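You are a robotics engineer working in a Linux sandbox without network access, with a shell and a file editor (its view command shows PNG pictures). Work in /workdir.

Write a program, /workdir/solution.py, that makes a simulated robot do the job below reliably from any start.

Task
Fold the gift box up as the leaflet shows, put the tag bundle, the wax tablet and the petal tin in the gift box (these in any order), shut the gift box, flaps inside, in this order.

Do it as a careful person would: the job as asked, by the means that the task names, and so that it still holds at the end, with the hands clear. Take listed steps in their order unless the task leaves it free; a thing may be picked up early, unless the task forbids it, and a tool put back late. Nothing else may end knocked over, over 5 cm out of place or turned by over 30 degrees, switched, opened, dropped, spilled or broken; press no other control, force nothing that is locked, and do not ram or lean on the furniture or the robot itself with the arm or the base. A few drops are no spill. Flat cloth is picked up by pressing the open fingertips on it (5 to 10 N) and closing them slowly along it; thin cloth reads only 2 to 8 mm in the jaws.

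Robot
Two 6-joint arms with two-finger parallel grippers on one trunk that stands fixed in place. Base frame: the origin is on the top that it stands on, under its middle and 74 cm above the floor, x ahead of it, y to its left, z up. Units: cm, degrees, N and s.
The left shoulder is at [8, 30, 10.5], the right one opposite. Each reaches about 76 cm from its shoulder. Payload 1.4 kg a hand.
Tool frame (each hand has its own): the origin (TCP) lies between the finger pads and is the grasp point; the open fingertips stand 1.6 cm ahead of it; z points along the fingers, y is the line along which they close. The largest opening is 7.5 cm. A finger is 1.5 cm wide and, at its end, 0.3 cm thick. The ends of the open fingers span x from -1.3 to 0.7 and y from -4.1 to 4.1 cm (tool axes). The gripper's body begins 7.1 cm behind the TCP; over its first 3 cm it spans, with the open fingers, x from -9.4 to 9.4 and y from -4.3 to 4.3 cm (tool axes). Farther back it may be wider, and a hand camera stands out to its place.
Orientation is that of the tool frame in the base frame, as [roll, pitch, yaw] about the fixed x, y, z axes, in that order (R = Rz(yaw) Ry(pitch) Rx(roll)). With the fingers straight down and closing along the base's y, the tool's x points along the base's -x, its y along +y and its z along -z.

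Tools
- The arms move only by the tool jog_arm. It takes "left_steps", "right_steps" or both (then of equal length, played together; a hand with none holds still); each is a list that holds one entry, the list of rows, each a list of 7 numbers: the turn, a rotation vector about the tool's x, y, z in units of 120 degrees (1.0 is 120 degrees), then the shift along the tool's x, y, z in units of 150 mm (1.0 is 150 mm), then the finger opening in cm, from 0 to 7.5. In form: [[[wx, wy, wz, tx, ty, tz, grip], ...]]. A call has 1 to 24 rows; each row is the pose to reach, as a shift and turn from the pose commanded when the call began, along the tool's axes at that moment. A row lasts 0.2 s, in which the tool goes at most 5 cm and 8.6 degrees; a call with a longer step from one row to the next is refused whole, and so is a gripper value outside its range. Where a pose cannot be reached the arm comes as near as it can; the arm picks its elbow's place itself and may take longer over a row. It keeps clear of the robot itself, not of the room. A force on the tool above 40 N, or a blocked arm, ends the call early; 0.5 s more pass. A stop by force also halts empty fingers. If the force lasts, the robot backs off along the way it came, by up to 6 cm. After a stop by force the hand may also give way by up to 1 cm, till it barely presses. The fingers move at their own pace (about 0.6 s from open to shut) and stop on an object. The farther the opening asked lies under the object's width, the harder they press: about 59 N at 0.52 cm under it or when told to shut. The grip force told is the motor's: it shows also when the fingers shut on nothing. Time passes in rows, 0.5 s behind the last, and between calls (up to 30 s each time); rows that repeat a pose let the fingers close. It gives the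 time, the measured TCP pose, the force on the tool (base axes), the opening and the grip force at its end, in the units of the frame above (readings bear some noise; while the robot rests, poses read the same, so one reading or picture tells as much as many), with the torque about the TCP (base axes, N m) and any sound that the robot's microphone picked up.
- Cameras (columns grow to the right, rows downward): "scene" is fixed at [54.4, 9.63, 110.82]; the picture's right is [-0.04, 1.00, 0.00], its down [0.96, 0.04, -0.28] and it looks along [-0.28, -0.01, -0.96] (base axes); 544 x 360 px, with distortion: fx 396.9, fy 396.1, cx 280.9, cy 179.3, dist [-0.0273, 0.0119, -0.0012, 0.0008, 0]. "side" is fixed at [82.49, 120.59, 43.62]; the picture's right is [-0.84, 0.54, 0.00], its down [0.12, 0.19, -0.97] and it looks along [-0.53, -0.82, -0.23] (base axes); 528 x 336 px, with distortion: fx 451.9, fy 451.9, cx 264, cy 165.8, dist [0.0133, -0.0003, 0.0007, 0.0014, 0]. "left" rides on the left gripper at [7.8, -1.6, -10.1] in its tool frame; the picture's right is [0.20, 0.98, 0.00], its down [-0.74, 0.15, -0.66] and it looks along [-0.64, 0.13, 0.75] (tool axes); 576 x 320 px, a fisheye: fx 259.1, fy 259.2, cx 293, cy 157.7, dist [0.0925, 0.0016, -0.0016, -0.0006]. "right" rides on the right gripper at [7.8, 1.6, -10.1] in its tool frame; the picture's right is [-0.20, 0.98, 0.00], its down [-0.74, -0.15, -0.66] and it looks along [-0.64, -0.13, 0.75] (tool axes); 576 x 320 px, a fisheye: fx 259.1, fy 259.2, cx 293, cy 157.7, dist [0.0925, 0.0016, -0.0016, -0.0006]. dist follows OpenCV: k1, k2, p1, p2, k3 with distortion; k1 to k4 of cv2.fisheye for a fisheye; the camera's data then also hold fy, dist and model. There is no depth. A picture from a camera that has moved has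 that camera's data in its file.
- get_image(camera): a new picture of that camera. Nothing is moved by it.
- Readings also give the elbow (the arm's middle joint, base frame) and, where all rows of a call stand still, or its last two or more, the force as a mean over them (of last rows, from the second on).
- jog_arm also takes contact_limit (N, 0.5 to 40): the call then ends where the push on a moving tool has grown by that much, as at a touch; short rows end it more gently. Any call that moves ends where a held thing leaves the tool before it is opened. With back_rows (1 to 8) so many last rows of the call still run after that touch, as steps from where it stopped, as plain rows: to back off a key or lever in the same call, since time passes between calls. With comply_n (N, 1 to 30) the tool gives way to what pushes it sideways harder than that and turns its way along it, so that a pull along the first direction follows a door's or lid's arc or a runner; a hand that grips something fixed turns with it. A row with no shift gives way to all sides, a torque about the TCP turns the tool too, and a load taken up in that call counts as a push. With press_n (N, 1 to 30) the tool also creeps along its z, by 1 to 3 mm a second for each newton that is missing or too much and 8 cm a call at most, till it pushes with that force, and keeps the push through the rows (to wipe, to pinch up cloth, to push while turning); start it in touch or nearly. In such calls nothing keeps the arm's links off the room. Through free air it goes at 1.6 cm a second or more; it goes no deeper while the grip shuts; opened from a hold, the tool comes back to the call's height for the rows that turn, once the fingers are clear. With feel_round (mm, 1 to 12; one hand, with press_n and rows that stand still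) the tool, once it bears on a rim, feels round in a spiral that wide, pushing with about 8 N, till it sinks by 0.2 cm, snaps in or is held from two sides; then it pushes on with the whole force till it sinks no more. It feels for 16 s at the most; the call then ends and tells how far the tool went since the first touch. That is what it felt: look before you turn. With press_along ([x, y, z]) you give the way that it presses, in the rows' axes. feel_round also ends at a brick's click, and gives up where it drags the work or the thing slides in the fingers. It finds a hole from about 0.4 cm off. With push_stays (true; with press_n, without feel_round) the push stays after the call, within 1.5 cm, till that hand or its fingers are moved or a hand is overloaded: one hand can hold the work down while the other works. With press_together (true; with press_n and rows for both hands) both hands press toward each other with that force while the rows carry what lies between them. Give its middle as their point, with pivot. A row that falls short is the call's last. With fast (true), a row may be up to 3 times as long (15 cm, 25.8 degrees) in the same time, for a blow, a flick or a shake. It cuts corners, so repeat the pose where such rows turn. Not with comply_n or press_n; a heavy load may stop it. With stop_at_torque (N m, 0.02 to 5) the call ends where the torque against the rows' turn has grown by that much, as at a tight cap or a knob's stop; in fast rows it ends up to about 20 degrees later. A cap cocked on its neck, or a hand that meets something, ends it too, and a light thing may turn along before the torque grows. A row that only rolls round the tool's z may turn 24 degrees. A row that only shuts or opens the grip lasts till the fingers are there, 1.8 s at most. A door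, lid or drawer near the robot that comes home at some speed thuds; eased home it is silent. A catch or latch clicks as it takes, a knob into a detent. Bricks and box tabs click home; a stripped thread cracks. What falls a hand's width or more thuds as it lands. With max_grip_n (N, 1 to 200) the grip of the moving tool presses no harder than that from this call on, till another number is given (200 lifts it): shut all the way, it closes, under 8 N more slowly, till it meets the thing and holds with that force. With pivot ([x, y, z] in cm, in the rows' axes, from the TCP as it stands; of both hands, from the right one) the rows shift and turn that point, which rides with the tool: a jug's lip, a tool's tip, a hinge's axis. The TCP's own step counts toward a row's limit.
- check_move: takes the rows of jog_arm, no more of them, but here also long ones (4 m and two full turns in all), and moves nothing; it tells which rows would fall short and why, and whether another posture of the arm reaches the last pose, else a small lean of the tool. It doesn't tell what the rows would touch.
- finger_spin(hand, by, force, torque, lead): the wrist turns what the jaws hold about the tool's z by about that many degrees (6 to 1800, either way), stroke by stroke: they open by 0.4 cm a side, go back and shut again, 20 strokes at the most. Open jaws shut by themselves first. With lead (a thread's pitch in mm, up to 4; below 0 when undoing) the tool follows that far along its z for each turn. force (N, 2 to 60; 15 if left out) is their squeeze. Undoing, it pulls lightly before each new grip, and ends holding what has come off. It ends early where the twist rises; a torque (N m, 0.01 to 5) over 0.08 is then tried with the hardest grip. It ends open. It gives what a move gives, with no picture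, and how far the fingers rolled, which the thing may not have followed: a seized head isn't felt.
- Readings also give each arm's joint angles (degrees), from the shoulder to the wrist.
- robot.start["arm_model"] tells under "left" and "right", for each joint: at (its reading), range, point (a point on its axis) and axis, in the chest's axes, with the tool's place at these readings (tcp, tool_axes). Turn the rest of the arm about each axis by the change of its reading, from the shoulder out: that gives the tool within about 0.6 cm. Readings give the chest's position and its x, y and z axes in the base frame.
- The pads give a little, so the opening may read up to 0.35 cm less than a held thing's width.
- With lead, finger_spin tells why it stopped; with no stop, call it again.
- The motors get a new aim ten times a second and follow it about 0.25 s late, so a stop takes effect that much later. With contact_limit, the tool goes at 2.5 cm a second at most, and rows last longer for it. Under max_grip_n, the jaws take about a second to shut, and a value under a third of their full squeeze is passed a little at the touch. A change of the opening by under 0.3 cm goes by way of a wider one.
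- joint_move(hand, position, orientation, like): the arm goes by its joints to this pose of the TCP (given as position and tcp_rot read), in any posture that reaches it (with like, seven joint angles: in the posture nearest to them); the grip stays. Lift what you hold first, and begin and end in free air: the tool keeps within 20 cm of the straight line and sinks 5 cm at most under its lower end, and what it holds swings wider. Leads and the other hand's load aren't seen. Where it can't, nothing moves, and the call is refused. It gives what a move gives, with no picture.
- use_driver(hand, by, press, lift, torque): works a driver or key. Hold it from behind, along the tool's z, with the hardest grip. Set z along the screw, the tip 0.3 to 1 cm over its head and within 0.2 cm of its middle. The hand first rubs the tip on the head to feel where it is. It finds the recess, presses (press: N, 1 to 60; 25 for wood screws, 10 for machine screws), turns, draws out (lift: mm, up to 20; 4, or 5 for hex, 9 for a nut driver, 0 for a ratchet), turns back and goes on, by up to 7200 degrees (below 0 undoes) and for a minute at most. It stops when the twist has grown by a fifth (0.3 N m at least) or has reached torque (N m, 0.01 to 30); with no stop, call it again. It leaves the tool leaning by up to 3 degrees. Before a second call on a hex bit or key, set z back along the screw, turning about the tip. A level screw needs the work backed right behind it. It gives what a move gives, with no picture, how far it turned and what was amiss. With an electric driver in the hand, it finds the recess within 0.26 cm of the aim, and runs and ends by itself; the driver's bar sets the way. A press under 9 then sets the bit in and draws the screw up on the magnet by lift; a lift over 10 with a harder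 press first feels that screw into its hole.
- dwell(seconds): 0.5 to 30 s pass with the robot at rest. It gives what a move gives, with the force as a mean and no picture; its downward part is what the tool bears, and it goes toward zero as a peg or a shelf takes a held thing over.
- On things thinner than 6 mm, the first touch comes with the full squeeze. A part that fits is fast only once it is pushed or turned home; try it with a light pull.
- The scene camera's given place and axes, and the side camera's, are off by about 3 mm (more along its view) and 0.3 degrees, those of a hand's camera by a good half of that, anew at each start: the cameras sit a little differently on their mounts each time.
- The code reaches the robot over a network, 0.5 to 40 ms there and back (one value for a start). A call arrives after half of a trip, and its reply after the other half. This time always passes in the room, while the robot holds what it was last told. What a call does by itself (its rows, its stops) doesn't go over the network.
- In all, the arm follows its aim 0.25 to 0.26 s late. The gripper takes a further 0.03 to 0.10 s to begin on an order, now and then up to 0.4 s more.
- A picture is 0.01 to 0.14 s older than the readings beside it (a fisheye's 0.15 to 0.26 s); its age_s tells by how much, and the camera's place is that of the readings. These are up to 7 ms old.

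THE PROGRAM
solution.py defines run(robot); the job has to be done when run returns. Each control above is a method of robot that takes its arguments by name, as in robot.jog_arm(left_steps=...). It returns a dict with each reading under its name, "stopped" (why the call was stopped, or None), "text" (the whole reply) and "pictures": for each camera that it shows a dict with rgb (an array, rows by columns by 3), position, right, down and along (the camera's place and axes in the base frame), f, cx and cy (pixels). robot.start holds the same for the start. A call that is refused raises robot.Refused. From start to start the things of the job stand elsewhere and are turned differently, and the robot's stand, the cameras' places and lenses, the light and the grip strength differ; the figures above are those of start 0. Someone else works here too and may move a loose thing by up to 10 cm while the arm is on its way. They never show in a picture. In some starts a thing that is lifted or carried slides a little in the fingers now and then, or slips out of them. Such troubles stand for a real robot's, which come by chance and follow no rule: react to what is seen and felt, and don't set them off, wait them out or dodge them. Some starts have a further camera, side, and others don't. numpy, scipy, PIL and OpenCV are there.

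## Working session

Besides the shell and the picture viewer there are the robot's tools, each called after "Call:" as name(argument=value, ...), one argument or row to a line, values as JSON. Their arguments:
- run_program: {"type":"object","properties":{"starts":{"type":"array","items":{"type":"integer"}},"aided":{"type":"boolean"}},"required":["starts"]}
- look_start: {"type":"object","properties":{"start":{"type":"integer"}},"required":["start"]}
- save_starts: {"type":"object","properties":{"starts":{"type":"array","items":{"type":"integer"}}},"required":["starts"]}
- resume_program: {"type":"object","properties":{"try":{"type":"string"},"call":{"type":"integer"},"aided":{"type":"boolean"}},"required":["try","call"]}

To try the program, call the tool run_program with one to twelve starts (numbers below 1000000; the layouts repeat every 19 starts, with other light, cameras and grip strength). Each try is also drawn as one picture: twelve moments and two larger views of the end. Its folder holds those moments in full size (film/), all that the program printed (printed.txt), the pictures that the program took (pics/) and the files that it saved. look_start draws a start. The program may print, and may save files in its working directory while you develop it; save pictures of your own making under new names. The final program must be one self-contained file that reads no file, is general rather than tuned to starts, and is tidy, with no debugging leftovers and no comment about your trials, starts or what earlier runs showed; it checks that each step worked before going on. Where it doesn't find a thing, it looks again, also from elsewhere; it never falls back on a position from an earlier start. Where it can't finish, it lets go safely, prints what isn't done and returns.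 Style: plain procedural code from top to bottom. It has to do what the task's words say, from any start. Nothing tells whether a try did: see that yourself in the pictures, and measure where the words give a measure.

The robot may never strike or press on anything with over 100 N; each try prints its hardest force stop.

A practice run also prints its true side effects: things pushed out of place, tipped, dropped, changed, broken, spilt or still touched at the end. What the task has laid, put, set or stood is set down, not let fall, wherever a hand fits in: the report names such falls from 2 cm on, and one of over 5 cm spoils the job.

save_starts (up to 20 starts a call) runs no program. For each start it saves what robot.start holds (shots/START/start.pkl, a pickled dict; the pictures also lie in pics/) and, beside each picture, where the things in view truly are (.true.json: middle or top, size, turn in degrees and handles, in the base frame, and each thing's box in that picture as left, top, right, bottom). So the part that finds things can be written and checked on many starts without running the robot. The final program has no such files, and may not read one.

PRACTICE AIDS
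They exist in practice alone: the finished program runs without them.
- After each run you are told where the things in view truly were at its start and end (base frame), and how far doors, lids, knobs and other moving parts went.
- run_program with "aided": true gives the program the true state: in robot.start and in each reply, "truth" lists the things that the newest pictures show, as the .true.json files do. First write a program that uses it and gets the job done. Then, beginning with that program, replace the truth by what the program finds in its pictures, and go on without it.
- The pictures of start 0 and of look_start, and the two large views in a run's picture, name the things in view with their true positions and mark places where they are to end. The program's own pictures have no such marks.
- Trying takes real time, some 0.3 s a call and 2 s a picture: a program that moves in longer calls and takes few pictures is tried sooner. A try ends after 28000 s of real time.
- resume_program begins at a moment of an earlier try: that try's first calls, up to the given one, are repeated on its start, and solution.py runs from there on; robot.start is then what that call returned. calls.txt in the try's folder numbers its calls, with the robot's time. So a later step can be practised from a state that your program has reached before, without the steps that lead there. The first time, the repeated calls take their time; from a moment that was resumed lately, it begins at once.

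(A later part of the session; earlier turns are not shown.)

```bash
cd /workdir && cat src/f_fold.py src/dbg.py dev/begin.py dev/mk.sh dev/dry.py dev/off.py; cat dev/e16.py
```

```text
# ---------------------------------------------------------------- folding

PRESS = (0, 0, -22)


def at_box(R, place, grip=0.0, push=(0, 0, 0), step=2.0, point=TIP, **more):
    """A stop given in the box's frame."""
    return dict(stop(WORLD["box"] @ placed(R, place, point), grip, WORLD["box"][:3, :3] @ push, step), **more)


def leanings(hand, place, dips, swerves, rolls):
    """Orientations in the box's frame round the one that comes naturally to a hand at that place."""
    away = np.asarray(place, float)[:2] - apply(inverse(WORLD["box"]), ARM[hand]["points"][0])[:2]
    azimuth = np.degrees(np.arctan2(away[1], away[0]))
    return [facing(heading(azimuth + swerve, dip), heading(azimuth + swerve, dip + 90)) @ turn(UP, roll)
            for dip in dips for swerve in swerves for roll in rolls]


def resting(hand):
    """Options for a hand that has nothing to do."""
    return [(abs(swung) / 100, [stop(true_pose(hand, ARM[hand]["home"] + [swung, -15, -5, 5, 0, 0]), ARM[hand]["grip"])])
            for swung in (0, -25, 25, 50)]


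def holding(hand, places, shapes, height=7):
    """Options for pressing the card on the table with the shut fingertips, at one of the places."""
    return [(0.0, [at_box(R, [*place, height], shape=shapes[0]), at_box(R, [*place, CARD + 0.1], step=1.0, shape=shapes[0]),
                   at_box(R, [*place, CARD], push=PRESS, shape=shapes[-1])])
            for place in places for R in leanings(hand, place, (75, 62, 50), (-60, -30, 0, 30, 60), (-110, -80, -45, 0, 45, 80, 110))]


def let_go(hand, path):
    follow({hand: [dict(path[-1], push=np.zeros(3)), path[0]]})


def start_together(paths):
    """Bring the second hand to its hold and then the first to the start of its path."""
    worker, holder = paths
    rest = resting(worker)[0][1][0]
    goal = both_ways(holder, joints_for(holder, np.array([point["pose"] for point in paths[holder]])), WIDE)
    if arms_gap(both_ways(worker, ARM[worker]["aim"], ARM[worker]["grip"]), goal) < 5:
        reach(worker, rest)
    reach(holder, paths[holder][0])
    if paths[holder][1:]:
        follow({holder: paths[holder][1:]})
    reach(worker, paths[worker][0])


def stages(*folds):
    """The box's folds in small steps through the given changes."""
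    marks = list(itertools.accumulate(folds, lambda done, more: {**done, **more}, initial=WORLD["folds"]))[1:]
    steps = marks[:1]
    for a, b in zip(marks, marks[1:]):
        count = 1 + int(sum(abs(b[name] - a.get(name, 0)) for name in b) / 21)
        steps += [{name: a.get(name, 0) * (1 - t) + b[name] * t for name in b} for t in np.linspace(0, 1, count + 1)[1:]]
    return steps


def twisting(name, folds, grips):
    """Options for gripping a panel and carrying it through folds. A grip is a place on the flat blank and the fingers' heading there."""
    poses = [WORLD["box"] @ panel_poses(each)[name] for each in folds]
    shapes = [box_shape(each, [name]) for each in folds]
    options = []
    for cost, place, azimuth in grips:
        for flip in (90, -90):
            grip = placed(facing(heading(azimuth), heading(azimuth + flip)), [*place, CARD / 2], TIP)
            back = shifted([0, 0, -4.5])
            path = [dict(stop(poses[0] @ grip @ back, 4.0), shape=shapes[0]), dict(stop(poses[0] @ grip, 4.0, step=1.0), shape=shapes[0])]
            path += [dict(stop(T @ grip, 0.0, step=1.0), shape=shape) for T, shape in zip(poses, shapes)]
            path += [dict(stop(poses[-1] @ grip @ shift, 2.0), shape=shapes[-1]) for shift in (np.eye(4), back)]
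            options.append((cost, path))
    return options

import pickle, time, os
np.set_printoptions(precision=2, suppress=True, linewidth=170)
LOG=[]
def note(reply):
    WORLD["readings"].update(reply)
    LOG.append({"n":len(LOG)+1+WORLD.get("n0",0),"r":reply,"arm":{h:dict(ARM[h]) for h in ARM},"world":{k:(dict(v) if isinstance(v,dict) else v) for k,v in WORLD.items() if k not in("robot","readings")}})
    extra=[l for l in reply["text"].split("\n") if not l.startswith(("time","left_","right_","chest","left joints","right joints","stops so far","taken","every row"))]
    if extra: print("   [%d]"%LOG[-1]["n"],"; ".join(extra).replace("out of reach, approached as far as the arm can","short")[:200])
    return reply
SHORT = {"right front ear": "FE+", "left front ear": "FE-", "right back ear": "BE+", "left back ear": "BE-", "right side": "S+", "left side": "S-", "front wall": "FW", "wall top": "WT", "inner wall": "IW", "back wall": "BW", "lid": "LID", "lid flap": "FLAP", "right lid wing": "W+", "left lid wing": "W-"}
PIV={'back wall':(-6.25,0),'front wall':(6.25,0),'left side':(0,-9.15),'right side':(0,9.15)}
def true_box(truth=None):
    t={x['name']:x for x in (truth or WORLD["readings"].get("truth",[]))}; a=[];b=[]
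    for n,p in PIV.items():
        if 'gift box '+n in t: a.append(complex(*p)); b.append(complex(*t['gift box '+n]['pivot'][:2]))
    if len(a)<2:
        if 'gift box' in t: return on_table(*t['gift box']['centre'][:2],t['gift box']['yaw']-90)
        return WORLD["box"]
    a=np.array(a);b=np.array(b); r=np.sum((b-b.mean())*np.conj(a-a.mean())); r/=abs(r); c=b.mean()-r*a.mean()
    return on_table(c.real,c.imag,np.degrees(np.angle(r)))
TOLD={}
def tell(label,*hands,full=False):
    t={x["name"]:x for x in WORLD["readings"].get("truth",[])}
    B=true_box(); D=inverse(WORLD["box"])@B
    out="[%d] %s:"%(len(LOG)+WORLD.get("n0",0),label)
    if max(abs(D[0,3]),abs(D[1,3]),abs(yaw_of(D))/6)>0.12: out+=" box(%.1f %.1f %.1f)"%(D[0,3],D[1,3],yaw_of(D))
    if "gift box" in t and t["gift box"]["tilt"]: out+=" tilt%g"%t["gift box"]["tilt"]
    for n,s in SHORT.items():
        if "gift box "+n in t:
            a=t["gift box "+n]["now"]
            if abs(a-(0 if full else TOLD.get(s,0)))>0.9: out+=" %s=%.0f"%(s,a); TOLD[s]=a
    for h in hands:
        f=lambda v:"(%s)"%" ".join("%.1f"%x for x in v)
        p=apply(inverse(B)@where(h),TIP)
        out+=" | %s tip%s d%s F%s"%(h[0],f(p),f(p-apply(inverse(B)@aimed(h),TIP)),"(%.0f %.0f %.0f)"%tuple(B[:3,:3].T@WORLD["readings"][h+"_wrist_force"]))
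        if 0.05<WORLD["readings"][h+"_width"]<7.3: out+=" w%.2f"%WORLD["readings"][h+"_width"]
    print(out)
def save_state(name):
    pickle.dump({"arm":ARM,"world":{k:v for k,v in WORLD.items() if k not in("robot","readings")},"n":len(LOG)+WORLD.get("n0",0)},open("state_%s.pkl"%name,"wb"))
    print("STATE",name,"at call",len(LOG)+WORLD.get("n0",0))
def load_state(robot,blob):
    import base64
    d=pickle.loads(base64.b64decode(blob))
    ARM.update(d["arm"]); WORLD.update(d["world"]); WORLD.update(robot=robot,readings=dict(robot.start),n0=d["n"])
def dump(robot):
    pickle.dump({"log":LOG,"start":robot.start},open("log.pkl","wb"))
def chk(label,hand,Ts,grip,other=None,ogrip=0):
    q=joints_for(hand,np.reshape(Ts,(-1,4,4))); o=OTHER[hand]
    oq=ARM[o]['aim'] if other is None else joints_for(o,other)
    b=arm_balls(hand,q,grip)
    print("%s: room %.0f self %.1f other %.1f/%.1f table %.1f"%(label,room(hand,q).min(),self_gap(hand,q,grip),gap(b,arm_balls(o,oq,ogrip)),gap(arm_balls(hand,q,grip,False),arm_balls(o,oq,ogrip,False)),(b[:,4:HAND,2]-b[:,4:HAND,3]).min()),q[room(hand,q).argmin()].round(0))
TRUE_NAME={"right front ear":("front ear",1),"left front ear":("front ear",-1),"right back ear":("back ear",1),"left back ear":("back ear",-1),"right side":("side",1),"left side":("side",-1),"front wall":"front","wall top":"top","inner wall":"inner","back wall":"back","lid":"lid","lid flap":"flap","right lid wing":("wing",1),"left lid wing":("wing",-1)}
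def true_folds():
    return {TRUE_NAME[x["name"][9:]]:x["now"] for x in WORLD["readings"].get("truth",[]) if x["name"][9:] in TRUE_NAME}
def show(label,cost,paths):
    out="PLAN %s %.2f"%(label,cost); bw=[]
    for h,path in (paths or {}).items():
        qs=joints_for(h,np.array([p["pose"] for p in path])); bw.append(both_ways(h,qs,max(p["grip"] for p in path)))
        T=inverse(WORLD["box"])@path[min(1,len(path)-1)]["pose"]; z=T[:3,2]
        out+=" | %s az%.0f dip%.0f cam%.0f"%(h[0],np.degrees(np.arctan2(z[1],z[0])),np.degrees(np.arcsin(np.clip(-z[2],-1,1))),yaw_of(T))+"".join(" %s %.1f"%m for m in margins(h,path,qs) if m[1]<1.5)
    if len(bw)==2: out+=" | gap %.1f"%arms_gap(*bw)
    print(out); assert cost<10; return paths
def why(l,h,opts,n=2):
    R=[]
    for c,p in opts:
        qs=joints_for(h,np.array([x['pose'] for x in p])); m=dict(margins(h,p,qs)); R.append((sum(strain(v) for v in m.values())-min(m['joints'],0),c,m,qs))
    for t,c,m,qs in sorted(R,key=lambda r:r[0])[:n]:
        print('WHY',l,h[0],'%.1f c=%.2f'%(t,c),' '.join('%s %.1f'%kv for kv in m.items() if kv[1]<1),qs[0].astype(int),qs[room(h,qs).argmin()].astype(int))
def begin(robot):
    WORLD.update(robot=robot, readings=dict(robot.start), slip={"scene": np.zeros(6), "side": np.zeros(6)}, folds={})
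    for hand in HANDS:
        set_up_arm(hand, robot.start)
    scene = develop(robot.start["pictures"]["scene"], "scene")
    place, match = search_blank(scene)
    WORLD["box"] = on_table(*place)
    tell("blank %.2f" % match)
    pictures = [scene]
    for hand in HANDS:
        s = SIDE[hand]
        for az, dip, cam, at in ((-90, 90, 130, (6, 10, 9)), (-90, 55, 170, (2, 10, 8)), (-90, 90, 170, (-1, 2, 9)), (-90, 85, 90, (0, 3, 10)), (-150, 60, 60, (4, 4, 8)), (-90, 70, 20, (6, 6, 8))):
            T = WORLD["box"] @ placed(facing(heading(az * s, dip), heading(cam * s)), np.array(at) * [1, s, 1], TIP)
            q = joints_for(hand, T)
            if room(hand, q) < 5 or self_gap(hand, q, WIDE) < 1.5: print("skip"); continue
            swing(hand, [q], WIDE, rest=2)
            pictures.append(look(hand))
        swing(hand, [ARM[hand]["home"]], WIDE)
    t=time.time()
    x, sd, good = fit_calibration(pictures)
    print("cal %.1fs"%(time.time()-t), good, x[:9], x[15:24])
    tell("cal")

def run(robot):
    try: main(robot)
    finally: dump(robot)


def O(az,dip,cam,s=1): return facing(heading(az*s,dip),heading(cam*s))
def S(R,at,grip=0,pt=TIP,push=(0,0,0),step=0.7,s=1):
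    m=np.array([1,s,1]); B=WORLD['box']
    return stop(B@placed(R,m*at,m*pt),grip,B[:3,:3]@(m*push),step)
def go(h,p): swing(h,[joints_for(h,p['pose'])],p['grip'])
def sync():
    WORLD['box']=true_box(); WORLD['folds']={**WORLD['folds'],**true_folds()}
    WORLD.setdefault('table',on_table(35.8,0,0)); WORLD.setdefault('things',{}); WORLD.setdefault('bounds',(-50,-45))
def ck(label,h,path,other=None): chk(label,h,[p['pose'] for p in path],max(p['grip'] for p in path),other and other['pose'],other['grip'] if other else ARM[OTHER[h]]['grip'])
def wait(t): note(WORLD['robot'].dwell(seconds=t))
def home(h): swing(h,[ARM[h]['home']],ARM[h]['grip'])
def run_path(label,h,path,cuts=None,**k):
    cuts=cuts or list(range(1,len(path)+1)); a=0
    for b in cuts:
        follow({h:path[a:b]},**k); tell('%s%d'%(label,b),h); a=b
#!/bin/bash
# mk.sh experiment [run call]  -> solution.py (dev build); run+call embed the program state for resume_program
cd /workdir
cat src/[a-m]_*.py src/dbg.py dev/begin.py dev/$1.py > solution.py
if [ -n "$2" ]; then python3 - $2 $3 >> solution.py <<'PY'
import pickle,sys,glob,base64
L=pickle.load(open(sorted(glob.glob('runs/%s'%sys.argv[1]) or glob.glob('runs/%s*'%sys.argv[1]))[-1]+'/log.pkl','rb'))['log']
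e=[e for e in L if e['n']==int(sys.argv[2])][0]
print("BLOB='%s'"%base64.b64encode(pickle.dumps({k:e[k] for k in ('arm','world','n')})).decode())
PY
else echo "BLOB=None" >> solution.py; fi
python3 -m py_compile solution.py
# dry run of solution.py against an ideal kinematic robot: prints only the checks
import sys,pickle,glob,numpy as np
from scipy.spatial.transform import Rotation
G={}
exec(compile(open('/workdir/solution.py').read(),'solution.py','exec'),G)
D=pickle.load(open(sorted(glob.glob('/workdir/runs/%s*'%sys.argv[1]))[-1]+'/log.pkl','rb'))
start=dict(D['start']); pics={}
for e in D['log']:
    if e['n']<=int(sys.argv[2]): start.update(e['r']); pics.update(e['r'].get('pictures',{}))
pics={**pickle.load(open('/workdir/shots/0/start.pkl','rb'))['pictures'],**pics}
class R:
    Refused=KeyError
    def jog_arm(s,**k):
        r={'text':'time','stopped':None}
        for h in G['HANDS']:
            T=G['chain'](h,G['ARM'][h]['aim'])[0]
            r[h+'_position']=T[:3,3]; r[h+'_tcp_rot']=Rotation.from_matrix(T[:3,:3]).as_euler('xyz',degrees=True); r[h+'_width']=G['ARM'][h]['grip']
        return r
    dwell=jog_arm
    def get_image(s,camera): return {'text':'time','pictures':pics}
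r=R(); r.start=start
G['tell']=lambda *a,**k:None
def fol(paths,**k):
    for h,p in paths.items(): G['ARM'][h].update(aim=G['joints_for'](h,p[-1]['pose']),grip=p[-1]['grip'])
    G['WORLD']['readings'].update(r.jog_arm()); return True
G['follow']=fol
n=[0]; s0=G['sync']
def sy():
    if not n[0]: s0()
    n[0]=1
G['sync']=sy
G['main'](r)
# offline helpers: exec the sources, load runs
import glob,pickle,json,os,sys
for f in ['a_geom','b_arm','c_see']+[os.path.basename(x)[:-3] for x in sorted(glob.glob('/workdir/src/[d-m]_*.py'))]+['dbg']:
    exec(compile(open('/workdir/src/%s.py'%f).read(),f,'exec'))
def load(run):
    d=sorted(glob.glob('/workdir/runs/%s'%run) or glob.glob('/workdir/runs/%s*'%run))[-1]
    return pickle.load(open(d+'/log.pkl','rb'))
def replay(run):
    D=load(run); WORLD['readings']=dict(D['start'])
    for e in D['log']:
        WORLD['readings'].update(e['r']); ARM.update(e['arm']); WORLD.update(e['world'])
        yield e
def tile(ims,cols,f='/workdir/v/a.png'):
    h=max(i.shape[0] for i in ims);w=max(i.shape[1] for i in ims)
    W=np.zeros((h*((len(ims)+cols-1)//cols),w*cols,3),np.uint8)
    for k,i in enumerate(ims): W[h*(k//cols):,w*(k%cols):][:i.shape[0],:i.shape[1]]=i
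    cv2.imwrite(f,W[...,::-1])
def tilt():
    plans=[]; B=WORLD['box']; E=on_table(33.3,0,0)
    for top in (88,78):
     for fwd in (0,5,10):
      boxes=[B@shifted([fwd*a/90,0,.3*min(a,10)/10])@about([-FRONT,0,0],[0,-1,0],a) for a in np.linspace(0,top,7)]
      for s in (1,-1):
        h=NEAR[s]; opts=[]
        for lean in (0,15,30,45):
            G=placed(O(-90,90-lean,90,s),[5.9,0,1.5],TIP)
            path=[stop(shifted(7*UP)@B@G,4),stop(B@G,4,step=1)]+[stop(T@G,0,step=1.5) for T in boxes+[E@inverse(B)@T for T in boxes[-2::-1]]]+[stop(E@G,4),stop(shifted(7*UP)@E@G,4)]
            opts.append((lean/100+fwd/20+(88-top)/10,path))
        plans.append(choose({h:opts,OTHER[h]:resting(OTHER[h])}))
    paths=show('tilt',*min(plans,key=lambda p:p[0])); h,o=paths; p=paths[h]
    start_together(paths); follow({h:p[1:2]},rest=1); follow({h:p[2:3]},rest=2); tell('grip',h)
    follow({h:p[3:6]}); tell('mid',h); follow({h:p[6:9]}); tell('top',h); look('side'); wait(30); follow({h:p[9:-2]}); tell('down',h)
    follow({h:p[-2:-1]},rest=1); follow({h:p[-1:]}); tell('off',full=True); sync()
    if WORLD['folds']['back']<5: WORLD['folds']['back']=52; WORLD['box']=E
def twist(name,F,grips,secs,hands):
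    plans=[]; n=len(stages(*F[:-1])); F=stages(*F)
    for h in hands:
        o=OTHER[h]; s=SIDE[h]
        plans.append(choose({h:twisting(name,F,grips),o:holding(o,[(u,-4*s) for u in (-2,1,3)],[box_shape(touched=['floor']),swept(F,['floor'])])},(16,100)))
    paths=show(name,*min(plans,key=lambda p:p[0])); h,o=paths; p=paths[h]
    start_together(paths); follow({h:p[1:2]},rest=1); tell('at',h); look(h); follow({h:p[2:3]},rest=2); tell('grip',h)
    follow({h:p[3:2+n]},rest=2); tell('end',h); look(h); look('side')
    for _ in range(secs//30): wait(30)
    follow({h:p[2+n:-2]}); tell('back',h); follow({h:p[-2:-1]},rest=1); follow({h:p[-1:]}); let_go(o,paths[o]); tell('off',full=True); sync()
    if WORLD['folds'].get(name,0)<5: WORLD['folds'].update(F[-1])
def carry(E):
    plans=[]; B=WORLD['box']; up=shifted(UP)
    for s in (1,-1):
        h=NEAR[s]; opts=[]
        for lean in (0,15,30,45):
            G=placed(O(-90,90-lean,90,s),[5.9,0,1.5],TIP)
            opts.append((lean/100,[stop(shifted(7*UP)@B@G,4),stop(B@G,4,step=1),stop(B@G,.6),stop(up@B@G,.6),stop(up@E@G,.6,step=1),stop(E@G,.6,step=.5),stop(E@G,4),stop(shifted(7*UP)@E@G,4)]))
        plans.append(choose({h:opts,OTHER[h]:resting(OTHER[h])}))
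    paths=show('carry',*min(plans,key=lambda p:p[0])); h,o=paths; p=paths[h]
    start_together(paths); follow({h:p[1:2]},rest=1); follow({h:p[2:3]},rest=2); follow({h:p[3:6]},rest=1); follow({h:p[6:7]},rest=1); follow({h:p[7:]}); WORLD['box']=E; tell('carried',full=True); sync()
def main(robot):
    load_state(robot,BLOB); sync(); carry(on_table(28.5,0,0))
    twist('flap',[{'flap':25},{'flap':128,'back':8,'lid':8},{'flap':78,'back':30,'lid':30}],[(abs(b)/100,(-23.2,v),b) for b in (-30,-15,0,15,30) for v in (-4,0,4)],30,HANDS)
    for h in HANDS: reach(h,resting(h)[0][1][0])
    look('scene'); look('side')
```

Call:
resume_program(
  try="029_start0",
  call=265,
  aided=true,
)

```text
start 0: the program ran to its end; ended at 910 s after 26 calls; force stops 0; side effects: none; picture: runs/030_start0/film.png
truly, at the start (base frame, cm): gift box middle [18.3, 0.5, 0.2], turned 89.0 degrees; tag bundle middle [12.6, -19.4, 0.8], turned -97.0 degrees; gift box inside top [18.2, 0.5, 0.3], turned 89.0 degrees; wax tablet middle [27.2, -32.1, 0.8], turned 33.0 degrees; petal tin middle [31.2, 24.4, 0.9], turned -63.0 degrees; gift box right front ear middle [27.2, 11.7, 0.2], turned to -0.0 degrees (shut 90.0, open 0.0); gift box left front ear middle [26.8, -10.9, 0.2], turned to -0.0 degrees (shut 90.0, open 0.0); gift box right side middle [18.5, 11.8, 0.2], turned to 0.0 degrees (shut 90.0, open 0.0); gift box left side middle [18.1, -10.8, 0.2], turned to 0.0 degrees (shut 90.0, open 0.0); gift box inner wall middle [31.7, 0.3, 0.2], turned to 0.0 degrees (shut 90.0, open 0.0); gift box wall top middle [29.2, 0.3, 0.2], turned to -0.0 degrees (shut 90.0, open 0.0); gift box front wall middle [26.8, 0.4, 0.2], turned to -0.0 degrees (shut 90.0, open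 0.0); gift box right back ear middle [10.2, 12.0, 0.2], turned to 0.0 degrees (shut 90.0, open 0.0); gift box left back ear middle [9.8, -10.6, 0.2], turned to 0.0 degrees (shut 90.0, open 0.0); gift box back wall middle [9.9, 0.7, 0.2], turned to -0.0 degrees (shut 90.0, open 0.0); gift box right lid wing middle [1.9, 11.1, 0.2], turned to 0.0 degrees (shut 90.0, open 0.0)
truly, at the end (base frame, cm): gift box middle [28.5, -0.2, 0.2], turned 90.0 degrees; tag bundle middle [12.6, -19.4, 0.8], turned -97.0 degrees; gift box inside top [28.3, -0.2, 0.3], turned 90.0 degrees; wax tablet middle [27.2, -32.1, 0.8], turned 33.0 degrees; petal tin middle [31.2, 24.4, 0.9], turned -63.0 degrees; gift box left side middle [28.5, -9.4, 2.3], turned to 88.5 degrees (shut 90.0, open 0.0); gift box right side middle [28.5, 9.0, 2.3], turned to 88.5 degrees (shut 90.0, open 0.0); gift box left lid wing middle [15.4, -9.0, 7.0], turned to 84.0 degrees (shut 90.0, open 0.0); gift box left back ear middle [22.3, -7.0, 2.4], turned to 82.6 degrees (shut 90.0, open 0.0); gift box right lid wing middle [15.5, 8.7, 7.0], turned to 84.0 degrees (shut 90.0, open 0.0); gift box right back ear middle [22.2, 6.6, 2.4], turned to 82.2 degrees (shut 90.0, open 0.0); gift box wall top middle [34.4, -0.2, 4.5], turned to 78.3 degrees (shut 90.0, open 0.0); gift box inner wall middle [34.1, -0.2, 2.5], turned to 100.6 degrees (shut 90.0, open 0.0); gift box front wall middle [34.8, -0.2, 2.3], turned to 89.4 degrees (shut 90.0, open 0.0); gift box back wall middle [20.2, -0.2, 0.8], turned to 16.7 degrees (shut 90.0, open 0.0); gift box lid flap middle [11.8, -0.2, 11.6], turned to 75.4 degrees (shut 90.0, open 0.0)
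truly, parts that move: gift box right front ear turns from 90 (shut) to 0 (open) degrees: -0 at the start, -0 to -0 on the way, -0 at the end; gift box left front ear turns from 90 (shut) to 0 (open) degrees: -0 at the start, -0 to 90 on the way, 89.5 at the end; gift box right side turns from 90 (shut) to 0 (open) degrees: 0 at the start, 0 to 88.7 on the way, 88.5 at the end; gift box left side turns from 90 (shut) to 0 (open) degrees: 0 at the start, 0 to 88.9 on the way, 88.5 at the end; gift box inner wall turns from 90 (shut) to 0 (open) degrees: 0 at the start, 0 to 102.4 on the way, 100.6 at the end; gift box wall top turns from 90 (shut) to 0 (open) degrees: -0 at the start, -0 to 86.2 on the way, 78.3 at the end; gift box front wall turns from 90 (shut) to 0 (open) degrees: -0 at the start, -0 to 90.6 on the way, 89.4 at the end; gift box right back ear turns from 90 (shut) to 0 (open) degrees: 0 at the start, 0 to 87.8 on the way, 82.2 at the end
PLAN carry 1.25 | r az90 dip75 cam-90 | l az-0 dip69 cam-177 joints 0.1 | gap 19.5
[272] carried: FE-=90 BE+=82 BE-=83 S+=88 S-=88 FW=90 WT=78 IW=101 BW=33 LID=36 W-=84
PLAN flap 2.86 | r az97 dip60 cam-92 joints 0.2 itself 1.1 fingers 1.1 | l az-78 dip62 cam151 fingers 1.3 | gap 2.2
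[277] at: FLAP=-1 W+=84 | r tip(-13.9 -0.0 14.1) d(0.1 -0.1 -0.3) F(2 -1 4) w4.00
[279] grip: BW=26 LID=44 FLAP=23 | r tip(-13.7 0.1 14.2) d(0.3 -0.1 -0.2) F(3 3 0) w0.20
[280] end: BW=0 LID=16 FLAP=126 | r tip(-20.3 0.3 4.1) d(0.5 0.2 -0.5) F(1 2 4) w0.20
[284] back: box(0.1 -0.1 0.4) BW=25 LID=34 FLAP=79 | r tip(-14.9 0.1 12.7) d(0.1 -0.1 -0.3) F(-6 -4 -0) w0.20
[287] off: box(0.1 -0.1 0.4) BE+=82 BE-=83 S+=88 FW=89 WT=78 IW=101 BW=17 LID=34 FLAP=75 W+=84 W-=84
```

```bash
cd /workdir && cat dev/e10.py dev/e11.py dev/e12.py dev/e13.py dev/e14.py dev/mont.py
```

```text
def drag(h,R,at,goal):
    for k in range(2):
        sync(); D=inverse(WORLD['box'])@goal
        if np.abs(D[:2,3]).max()<.4 and abs(yaw_of(D))<2: break
        if k==0:
            go(h,S(R,[*at,7],7.5)); follow({h:[S(R,[*at,.3],7.5,step=1),S(R,[*at,.3],7.5,push=(0,0,-8))]})
        follow({h:[stop(goal@inverse(WORLD['box'])@aimed(h),7.5,(4,0,-10),.6)]},rest=1); tell('drag',h); WORLD['box']=goal
    follow({h:[stop(where(h),7.5),stop(shifted([0,0,7])@where(h),7.5)]}); sync(); print(WORLD['box'][:2,3],yaw_of(WORLD['box']))
def side(s):
    h=NEAR[s]; o=OTHER[h]
    Rh=O(60,70,215,s)
    hold=[S(Rh,[-1,-4,8],s=s),S(Rh,[-1,-4,.4],s=s,step=1),S(Rh,[-1,-4,.3],s=s,push=(0,0,-24))]
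    ck('hold',o,hold); go(o,hold[0]); follow({o:hold[1:]}); tell('hold',o)
    R=O(-90,45,180,s)
    A=lambda v,z,f=0,fz=0,step=.5: S(R,[4.3,v,z],0,TIP,(0,-f,-fz),step,s)
    arc=lambda a,r=3.2:(9.15+r*np.cos(np.radians(a)),0.15+r*np.sin(np.radians(a)))
    path=[A(15,6),A(15,-3,step=1.5),A(12.3,-3),A(*arc(0)),A(*arc(30),1),A(*arc(60),2),A(*arc(90),3),A(*arc(115),3,2),A(*arc(135),3,4),A(*arc(140),5,7)]
    ck('side',h,path); go(h,path[0]); run_path('s',h,path,[3,4,5,6,7,8,9,10])
    look('side'); wait(30); tell('30',h)
    follow({h:[A(*arc(110)),A(*arc(80)),A(11.5,3.3),A(11.5,7,step=2)]}); tell('off',full=True)
    for e,R in ((1,O(-75,75,180,s)),(-1,O(-60,70,150,s))):
        E=lambda a,r=3.4,z=2.3: S(R,[e*(5.9+r*np.cos(np.radians(a))+.5*np.sin(np.radians(a))),9.5-r*np.sin(np.radians(a))+.5*np.cos(np.radians(a)),z],s=s)
        path=[E(-25,z=6.5),E(-25),E(0),E(30),E(60),E(90),E(115),E(135),E(90),E(50),E(50,z=7)]
        ck('ear',h,path); go(h,path[0]); run_path('e',h,path,[4,6,7,8,11])
        tell('off',full=True)
    follow({o:hold[1::-1]}); home(h); home(o)
    look('side'); look('scene')
def main(robot):
    load_state(robot,BLOB); sync()
    drag('left',O(-50,80,130),[-7,0],on_table(33.3,0,0)); home('left'); look('scene')
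    side(1); sync(); side(-1); tell('end',full=True)
def ear(kind,s):
    h=NEAR[s]; o=OTHER[h]; name=(kind,s); e=1 if kind=='front ear' else -1
    t=time.time()
    grips=[(abs(b)/100,(e*(5.9+r),11.2*s),-90*s+b) for r in (2.6,3.2) for b in (-30,-15,0,15,30)]
    opts=[(c+(140-a)/30,p) for a in (140,125) for c,p in twisting(name,a,grips)]
    paths=show(name,*choose({h:opts,o:holding(o,[(u,-5*s) for u in (-3,0,1.5)],[box_shape(touched=['floor'])])}))
    print(time.time()-t)
    start_together(paths); p=paths[h]
    follow({h:p[1:2]},rest=1); tell('at',h); follow({h:p[2:3]},rest=2); tell('grip %.2f'%WORLD['readings'][h+'_width'],h)
    follow({h:p[3:6]}); tell('mid',h); follow({h:p[6:9]},rest=2); tell('end',h); wait(10)
    follow({h:p[9:12]}); follow({h:p[12:13]},rest=1); follow({h:p[13:]}); let_go(o,paths[o]); tell('off',full=True); sync()
def main(robot):
    load_state(robot,BLOB); sync()
    for s in (1,-1):
        for kind in ('front ear','back ear'): ear(kind,s)
    for h in HANDS: reach(h,resting(h)[0][1][0])
    look('scene'); look('side')
def main(robot):
    load_state(robot,BLOB); sync()
    s=1; h=NEAR[s]; o=OTHER[h]
    hold=holding(o,[(u,-4*s) for u in (0,1)],[box_shape(touched=['floor'])])
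    opts=[]
    for az in (-90,-75):
      for dip in (30,40):
        R=O(az,dip,180,s); P=np.array([0,0,-1.6])
        def A(a,v=8.75,f=0,step=.8,off=None):
            T=panel_poses({'front':a})['front']
            return at_box(R,apply(T,[13.3,v*s,-(off or np.interp(a,[0,45,90],[1.7,1.4,.6]))]),point=P,step=step,push=f*T[:3,2])
        opts.append((0,[at_box(R,[13.3,13.5*s,7],point=P),A(-5,13.5,step=2),A(-5),A(0),A(15,f=1),A(30,f=2),A(45,f=2),A(60,f=2),A(75,f=2),A(90,f=2),A(100,f=2),A(60),A(30),A(30,13.5),at_box(R,[13,13.5*s,9],point=P)]))
    paths=show('front',*choose({h:opts,o:hold}))
    start_together(paths); p=paths[h]
    follow({h:p[1:4]}); insist(h,p[4:11],5); look('side'); wait(5); follow({h:p[11:]}); let_go(o,paths[o]); tell('off',full=True); sync()
    if WORLD['folds']['front']<20: WORLD['folds'].update(front=48,top=11,inner=11)
    F=stages({},{'front':90,'top':15,'inner':15},{'top':90,'inner':90})
    shapes=[box_shape(f,['inner','top']) for f in F]
    opts=[]
    for lean in (0,12,24,36):
      for back in (0,8):
       for v in (1,3):
        path=[]
        for f,shape in zip(F,shapes):
            a=f['front']+f['top']+f['inner']
            R=turn([0,-1,0],np.interp(a,[100,250],[back,27]))@O(-90,90-lean,90,s)
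            path.append(at_box(R,apply(panel_poses(f)['inner'],[14,v*s,-.25]),step=.6,shape=shape,push=np.interp(a,[90,180,270],[0,1.5,3])*panel_poses(f)['inner'][:3,2]))
        sh=lambda p,d: dict(p,pose=shifted(WORLD['box'][:3,:3]@d)@p['pose'],push=np.zeros(3))
        opts.append((lean/100+back/20+v/10,[sh(path[0],[2.5,0,3]),sh(path[0],[2.5,0,0]),sh(path[0],[1,0,0])]+path[1:]+[sh(path[-1],[-2,0,0]),sh(path[-1],[-2,0,7])]))
    hold=holding(o,[(u,v*s) for u in (-3,-1) for v in (-4,-6)],[box_shape(touched=['floor'])])
    paths=show('roll',*choose({h:opts,o:hold},(16,200))); p=paths[h]
    start_together(paths); follow({h:p[1:3]}); insist(h,p[3:-2]+p[-3:-2]*2,10); look('left'); look('side')
    follow({h:p[-2:]}); let_go(o,paths[o]); tell('off',full=True)
    for h in HANDS: reach(h,resting(h)[0][1][0])
    look('scene'); look('side')
sh=lambda p,d,**k: dict(p,pose=shifted(WORLD['box'][:3,:3]@d)@p['pose'],push=np.zeros(3),**k)
def crease():
    plans=[]
    for total,front in ((85,68),(80,65),(75,60)):
      F=stages({'front':86,'top':2,'inner':2},{'front':92,'top':40,'inner':10},{'front':front,'top':total-10,'inner':10}); n=len(F)
      F=stages(*F,{'front':58,'top':total*.5,'inner':3})
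      for s in (1,-1):
        h=NEAR[s]; o=OTHER[h]
        grips=[(b/100+(130-total)/20,(12.6,v*s),180+b*s) for b in (0,15,30,45) for v in (2,5)]
        hold=holding(o,[(u,v*s) for u in (-3,-1) for v in (-4,-6)],[box_shape(touched=['floor']),swept(F,['floor'])])
        edge=apply(panel_poses(WORLD['folds'])['inner'],[15.5,0,0]); at=apply(panel_poses(F[0])['inner'],[12.6,0,0]); d=edge[0]-at[0]-1.3
        opts=[(c,[sh(p[0],[d,0,0],grip=6),sh(p[1],[d,0,0],grip=6),dict(p[1],grip=2)]+p[2:]) for c,p in twisting('inner',F,grips)]
        plans.append((*choose({h:opts,o:hold},(16,200)),n))
      if min(p[0] for p in plans)<4: break
    c,paths,n=min(plans,key=lambda p:p[0]); show('crease',c,paths); h,o=paths; p=paths[h]
    start_together(paths); follow({h:p[1:3]},rest=1); p=p[1:]; tell('at',h); follow({h:p[2:3]},rest=2); tell('grip',h)
    insist(h,[dict(x,push=np.array([0,0,-6])) for x in p[3:2+n]],2); look(h); wait(20); follow({h:p[2+n:-2]}); tell('back',h); follow({h:p[-2:-1]},rest=1); follow({h:p[-1:]}); let_go(o,paths[o]); tell('off',full=True); sync()
    if WORLD['folds']['top']<5: WORLD['folds'].update(F[-1])
def main(robot):
    load_state(robot,BLOB); sync(); crease(); roll()
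def roll():
    F=stages({},{'front':90,'top':70,'inner':12},{'top':90,'inner':90})
    shapes=[box_shape(f,['inner','top','front',('front ear',1),('front ear',-1)]) for f in F]
    plans=[]
    for s in (1,-1):
      h=NEAR[s]; o=OTHER[h]; opts=[]
      for lean in (0,12,24,36):
       for v in (0,2):
        R=O(-90,90-lean,90,s); path=[]
        for f,shape in zip(F,shapes):
            a=f['top']+f['inner']; T=panel_poses(f)['inner']; at=apply(T,[13.8,v*s,-np.interp(a,[0,90],[.3,0])])
            g=5 if a<85 else min(5,np.interp(a,[85,125,180],[8,6.7,6.3])-at[0])
            path.append(at_box(R,at,g,step=.6,shape=shape,point=TIP-R[0]*g/2,push=np.interp(a,[60,90,120,180],[0,4,4,0])*T[:3,2]*[0,1,1]))
        opts.append((lean/100+v/10,[sh(path[0],[2,0,4]),sh(path[0],[2,0,.5]),sh(path[0],[.7,0,.2])]+path[1:]+[sh(path[-1],[0,0,0],grip=3),sh(path[-1],[0,0,7],grip=3)]))
      hold=holding(o,[(u,v*s) for u in (-3,-1) for v in (-2,-5)],[box_shape(touched=['floor']),swept(F,['floor'])])
      plans.append(choose({h:opts,o:hold},(16,200)))
    paths=show('roll',*min(plans,key=lambda p:p[0])); h,o=paths; p=paths[h]
    start_together(paths); follow({h:p[1:3]}); insist(h,p[3:8],8); look(h); insist(h,p[8:-2],8); look(h)
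    e=dict(p[-3],grip=0); follow({h:[e]},rest=3); tell('pinch',h,full=True); look(h)
    for d in (.4,-.4,0):
        follow({h:[sh(e,[d,0,0])]},rest=1); tell('wiggle',h)
    follow({h:p[-2:-1]},rest=2); tell('open',h); look(h)
    follow({h:p[-1:]}); let_go(o,paths[o]); tell('off',full=True); sync()
    for h in HANDS: reach(h,resting(h)[0][1][0])
    look('scene'); look('side')
sh=lambda p,d,**k: dict(p,pose=shifted(WORLD['box'][:3,:3]@d)@p['pose'],push=np.zeros(3),**k)
def main(robot):
    load_state(robot,BLOB); sync(); roll()
def roll():
    F=stages({},{'front':90,'top':70,'inner':12},{'top':90,'inner':90})
    shape=box_shape(touched=['inner','top','front',('front ear',1),('front ear',-1)])
    # inner tip u,z, opening, push u,z
    way=[(9.5,10,5,0,0),(9.5,7,5,0,0),(6.8,6.9,5,-1,0),(4.4,6.8,5,-2,0),(3.0,6.0,5,-3,-2),(2.6,4.9,5,-2,-6),(2.7,3.8,4.6,0,-8),(3.0,2.8,3.7,0,-9),(3.6,1.9,3.0,0,-9),(4.2,1.4,2.3,0,-6),(4.7,1.2,1.7,0,-3)]
    plans=[]
    for s in (1,-1):
      h=NEAR[s]; o=OTHER[h]; opts=[]
      for lean in (0,12,24,36):
       for v in (0,2):
        R=O(-90,90-lean,90,s)
        path=[at_box(R,[u,v*s,z],g,(a,0,b),.8,TIP-R[0]*g/2,shape=shape) for u,z,g,a,b in way]
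        path+=[at_box(R,[5.9,v*s,z],g,shape=shape) for z,g in ((1.2,0.85),(1.3,3),(9,3))]
        opts.append((lean/100+v/10,path))
      hold=holding(o,[(u,v*s) for u in (-3,-1) for v in (-2,-5)],[box_shape(touched=['floor']),swept(F,['floor'])])
      plans.append(choose({h:opts,o:hold},(16,200)))
    paths=show('roll',*min(plans,key=lambda p:p[0])); h,o=paths; p=paths[h]
    start_together(paths); follow({h:p[1:3]}); insist(h,p[3:-3],6); look(h)
    e=p[-3]; follow({h:[dict(e,push=-6*UP)]},rest=3); tell('pinch',h,full=True); look(h)
    for d,f in ((0,14),(-.3,20),(.3,20),(0,25)):
        follow({h:[dict(sh(e,[d,0,0]),push=-f*UP)]},rest=2); tell('down',h)
    follow({h:p[-2:-1]},rest=2); tell('open',h); look(h)
    follow({h:p[-1:]}); let_go(o,paths[o]); tell('off',full=True); sync()
    for h in HANDS: reach(h,resting(h)[0][1][0])
    look('scene'); look('side')
import sys,glob,os
from PIL import Image, ImageDraw
# usage: mont.py run_prefix pattern cols scale [first last]
run=sorted(glob.glob('/workdir/runs/%s*'%sys.argv[1]))[-1]
pats=sys.argv[2].split(','); cols=int(sys.argv[3]); sc=float(sys.argv[4])
fs=sorted(set(f for p in pats for f in glob.glob(run+'/pics/*%s*.png'%p)))
if len(sys.argv)>5: fs=[f for f in fs if int(sys.argv[5])<=int(os.path.basename(f)[:3])<=int(sys.argv[6])]
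ims=[Image.open(f).convert('RGB') for f in fs]
w=int(max(i.width for i in ims)*sc);h=int(max(i.height for i in ims)*sc)
W=Image.new('RGB',(w*cols,h*((len(ims)+cols-1)//cols)))
for k,(f,i) in enumerate(zip(fs,ims)):
    i=i.resize((int(i.width*sc),int(i.height*sc)),Image.LANCZOS); ImageDraw.Draw(i).text((3,3),os.path.basename(f)[:-4],fill=(255,255,0))
    W.paste(i,(w*(k%cols),h*(k//cols)))
W.save('/workdir/v/a.png'); print(len(fs),W.size)
```

```bash
cd /workdir && python3 dev/mont.py 030 side,scene,right 2 1.2
```

```text
5 (1382, 1296)
```

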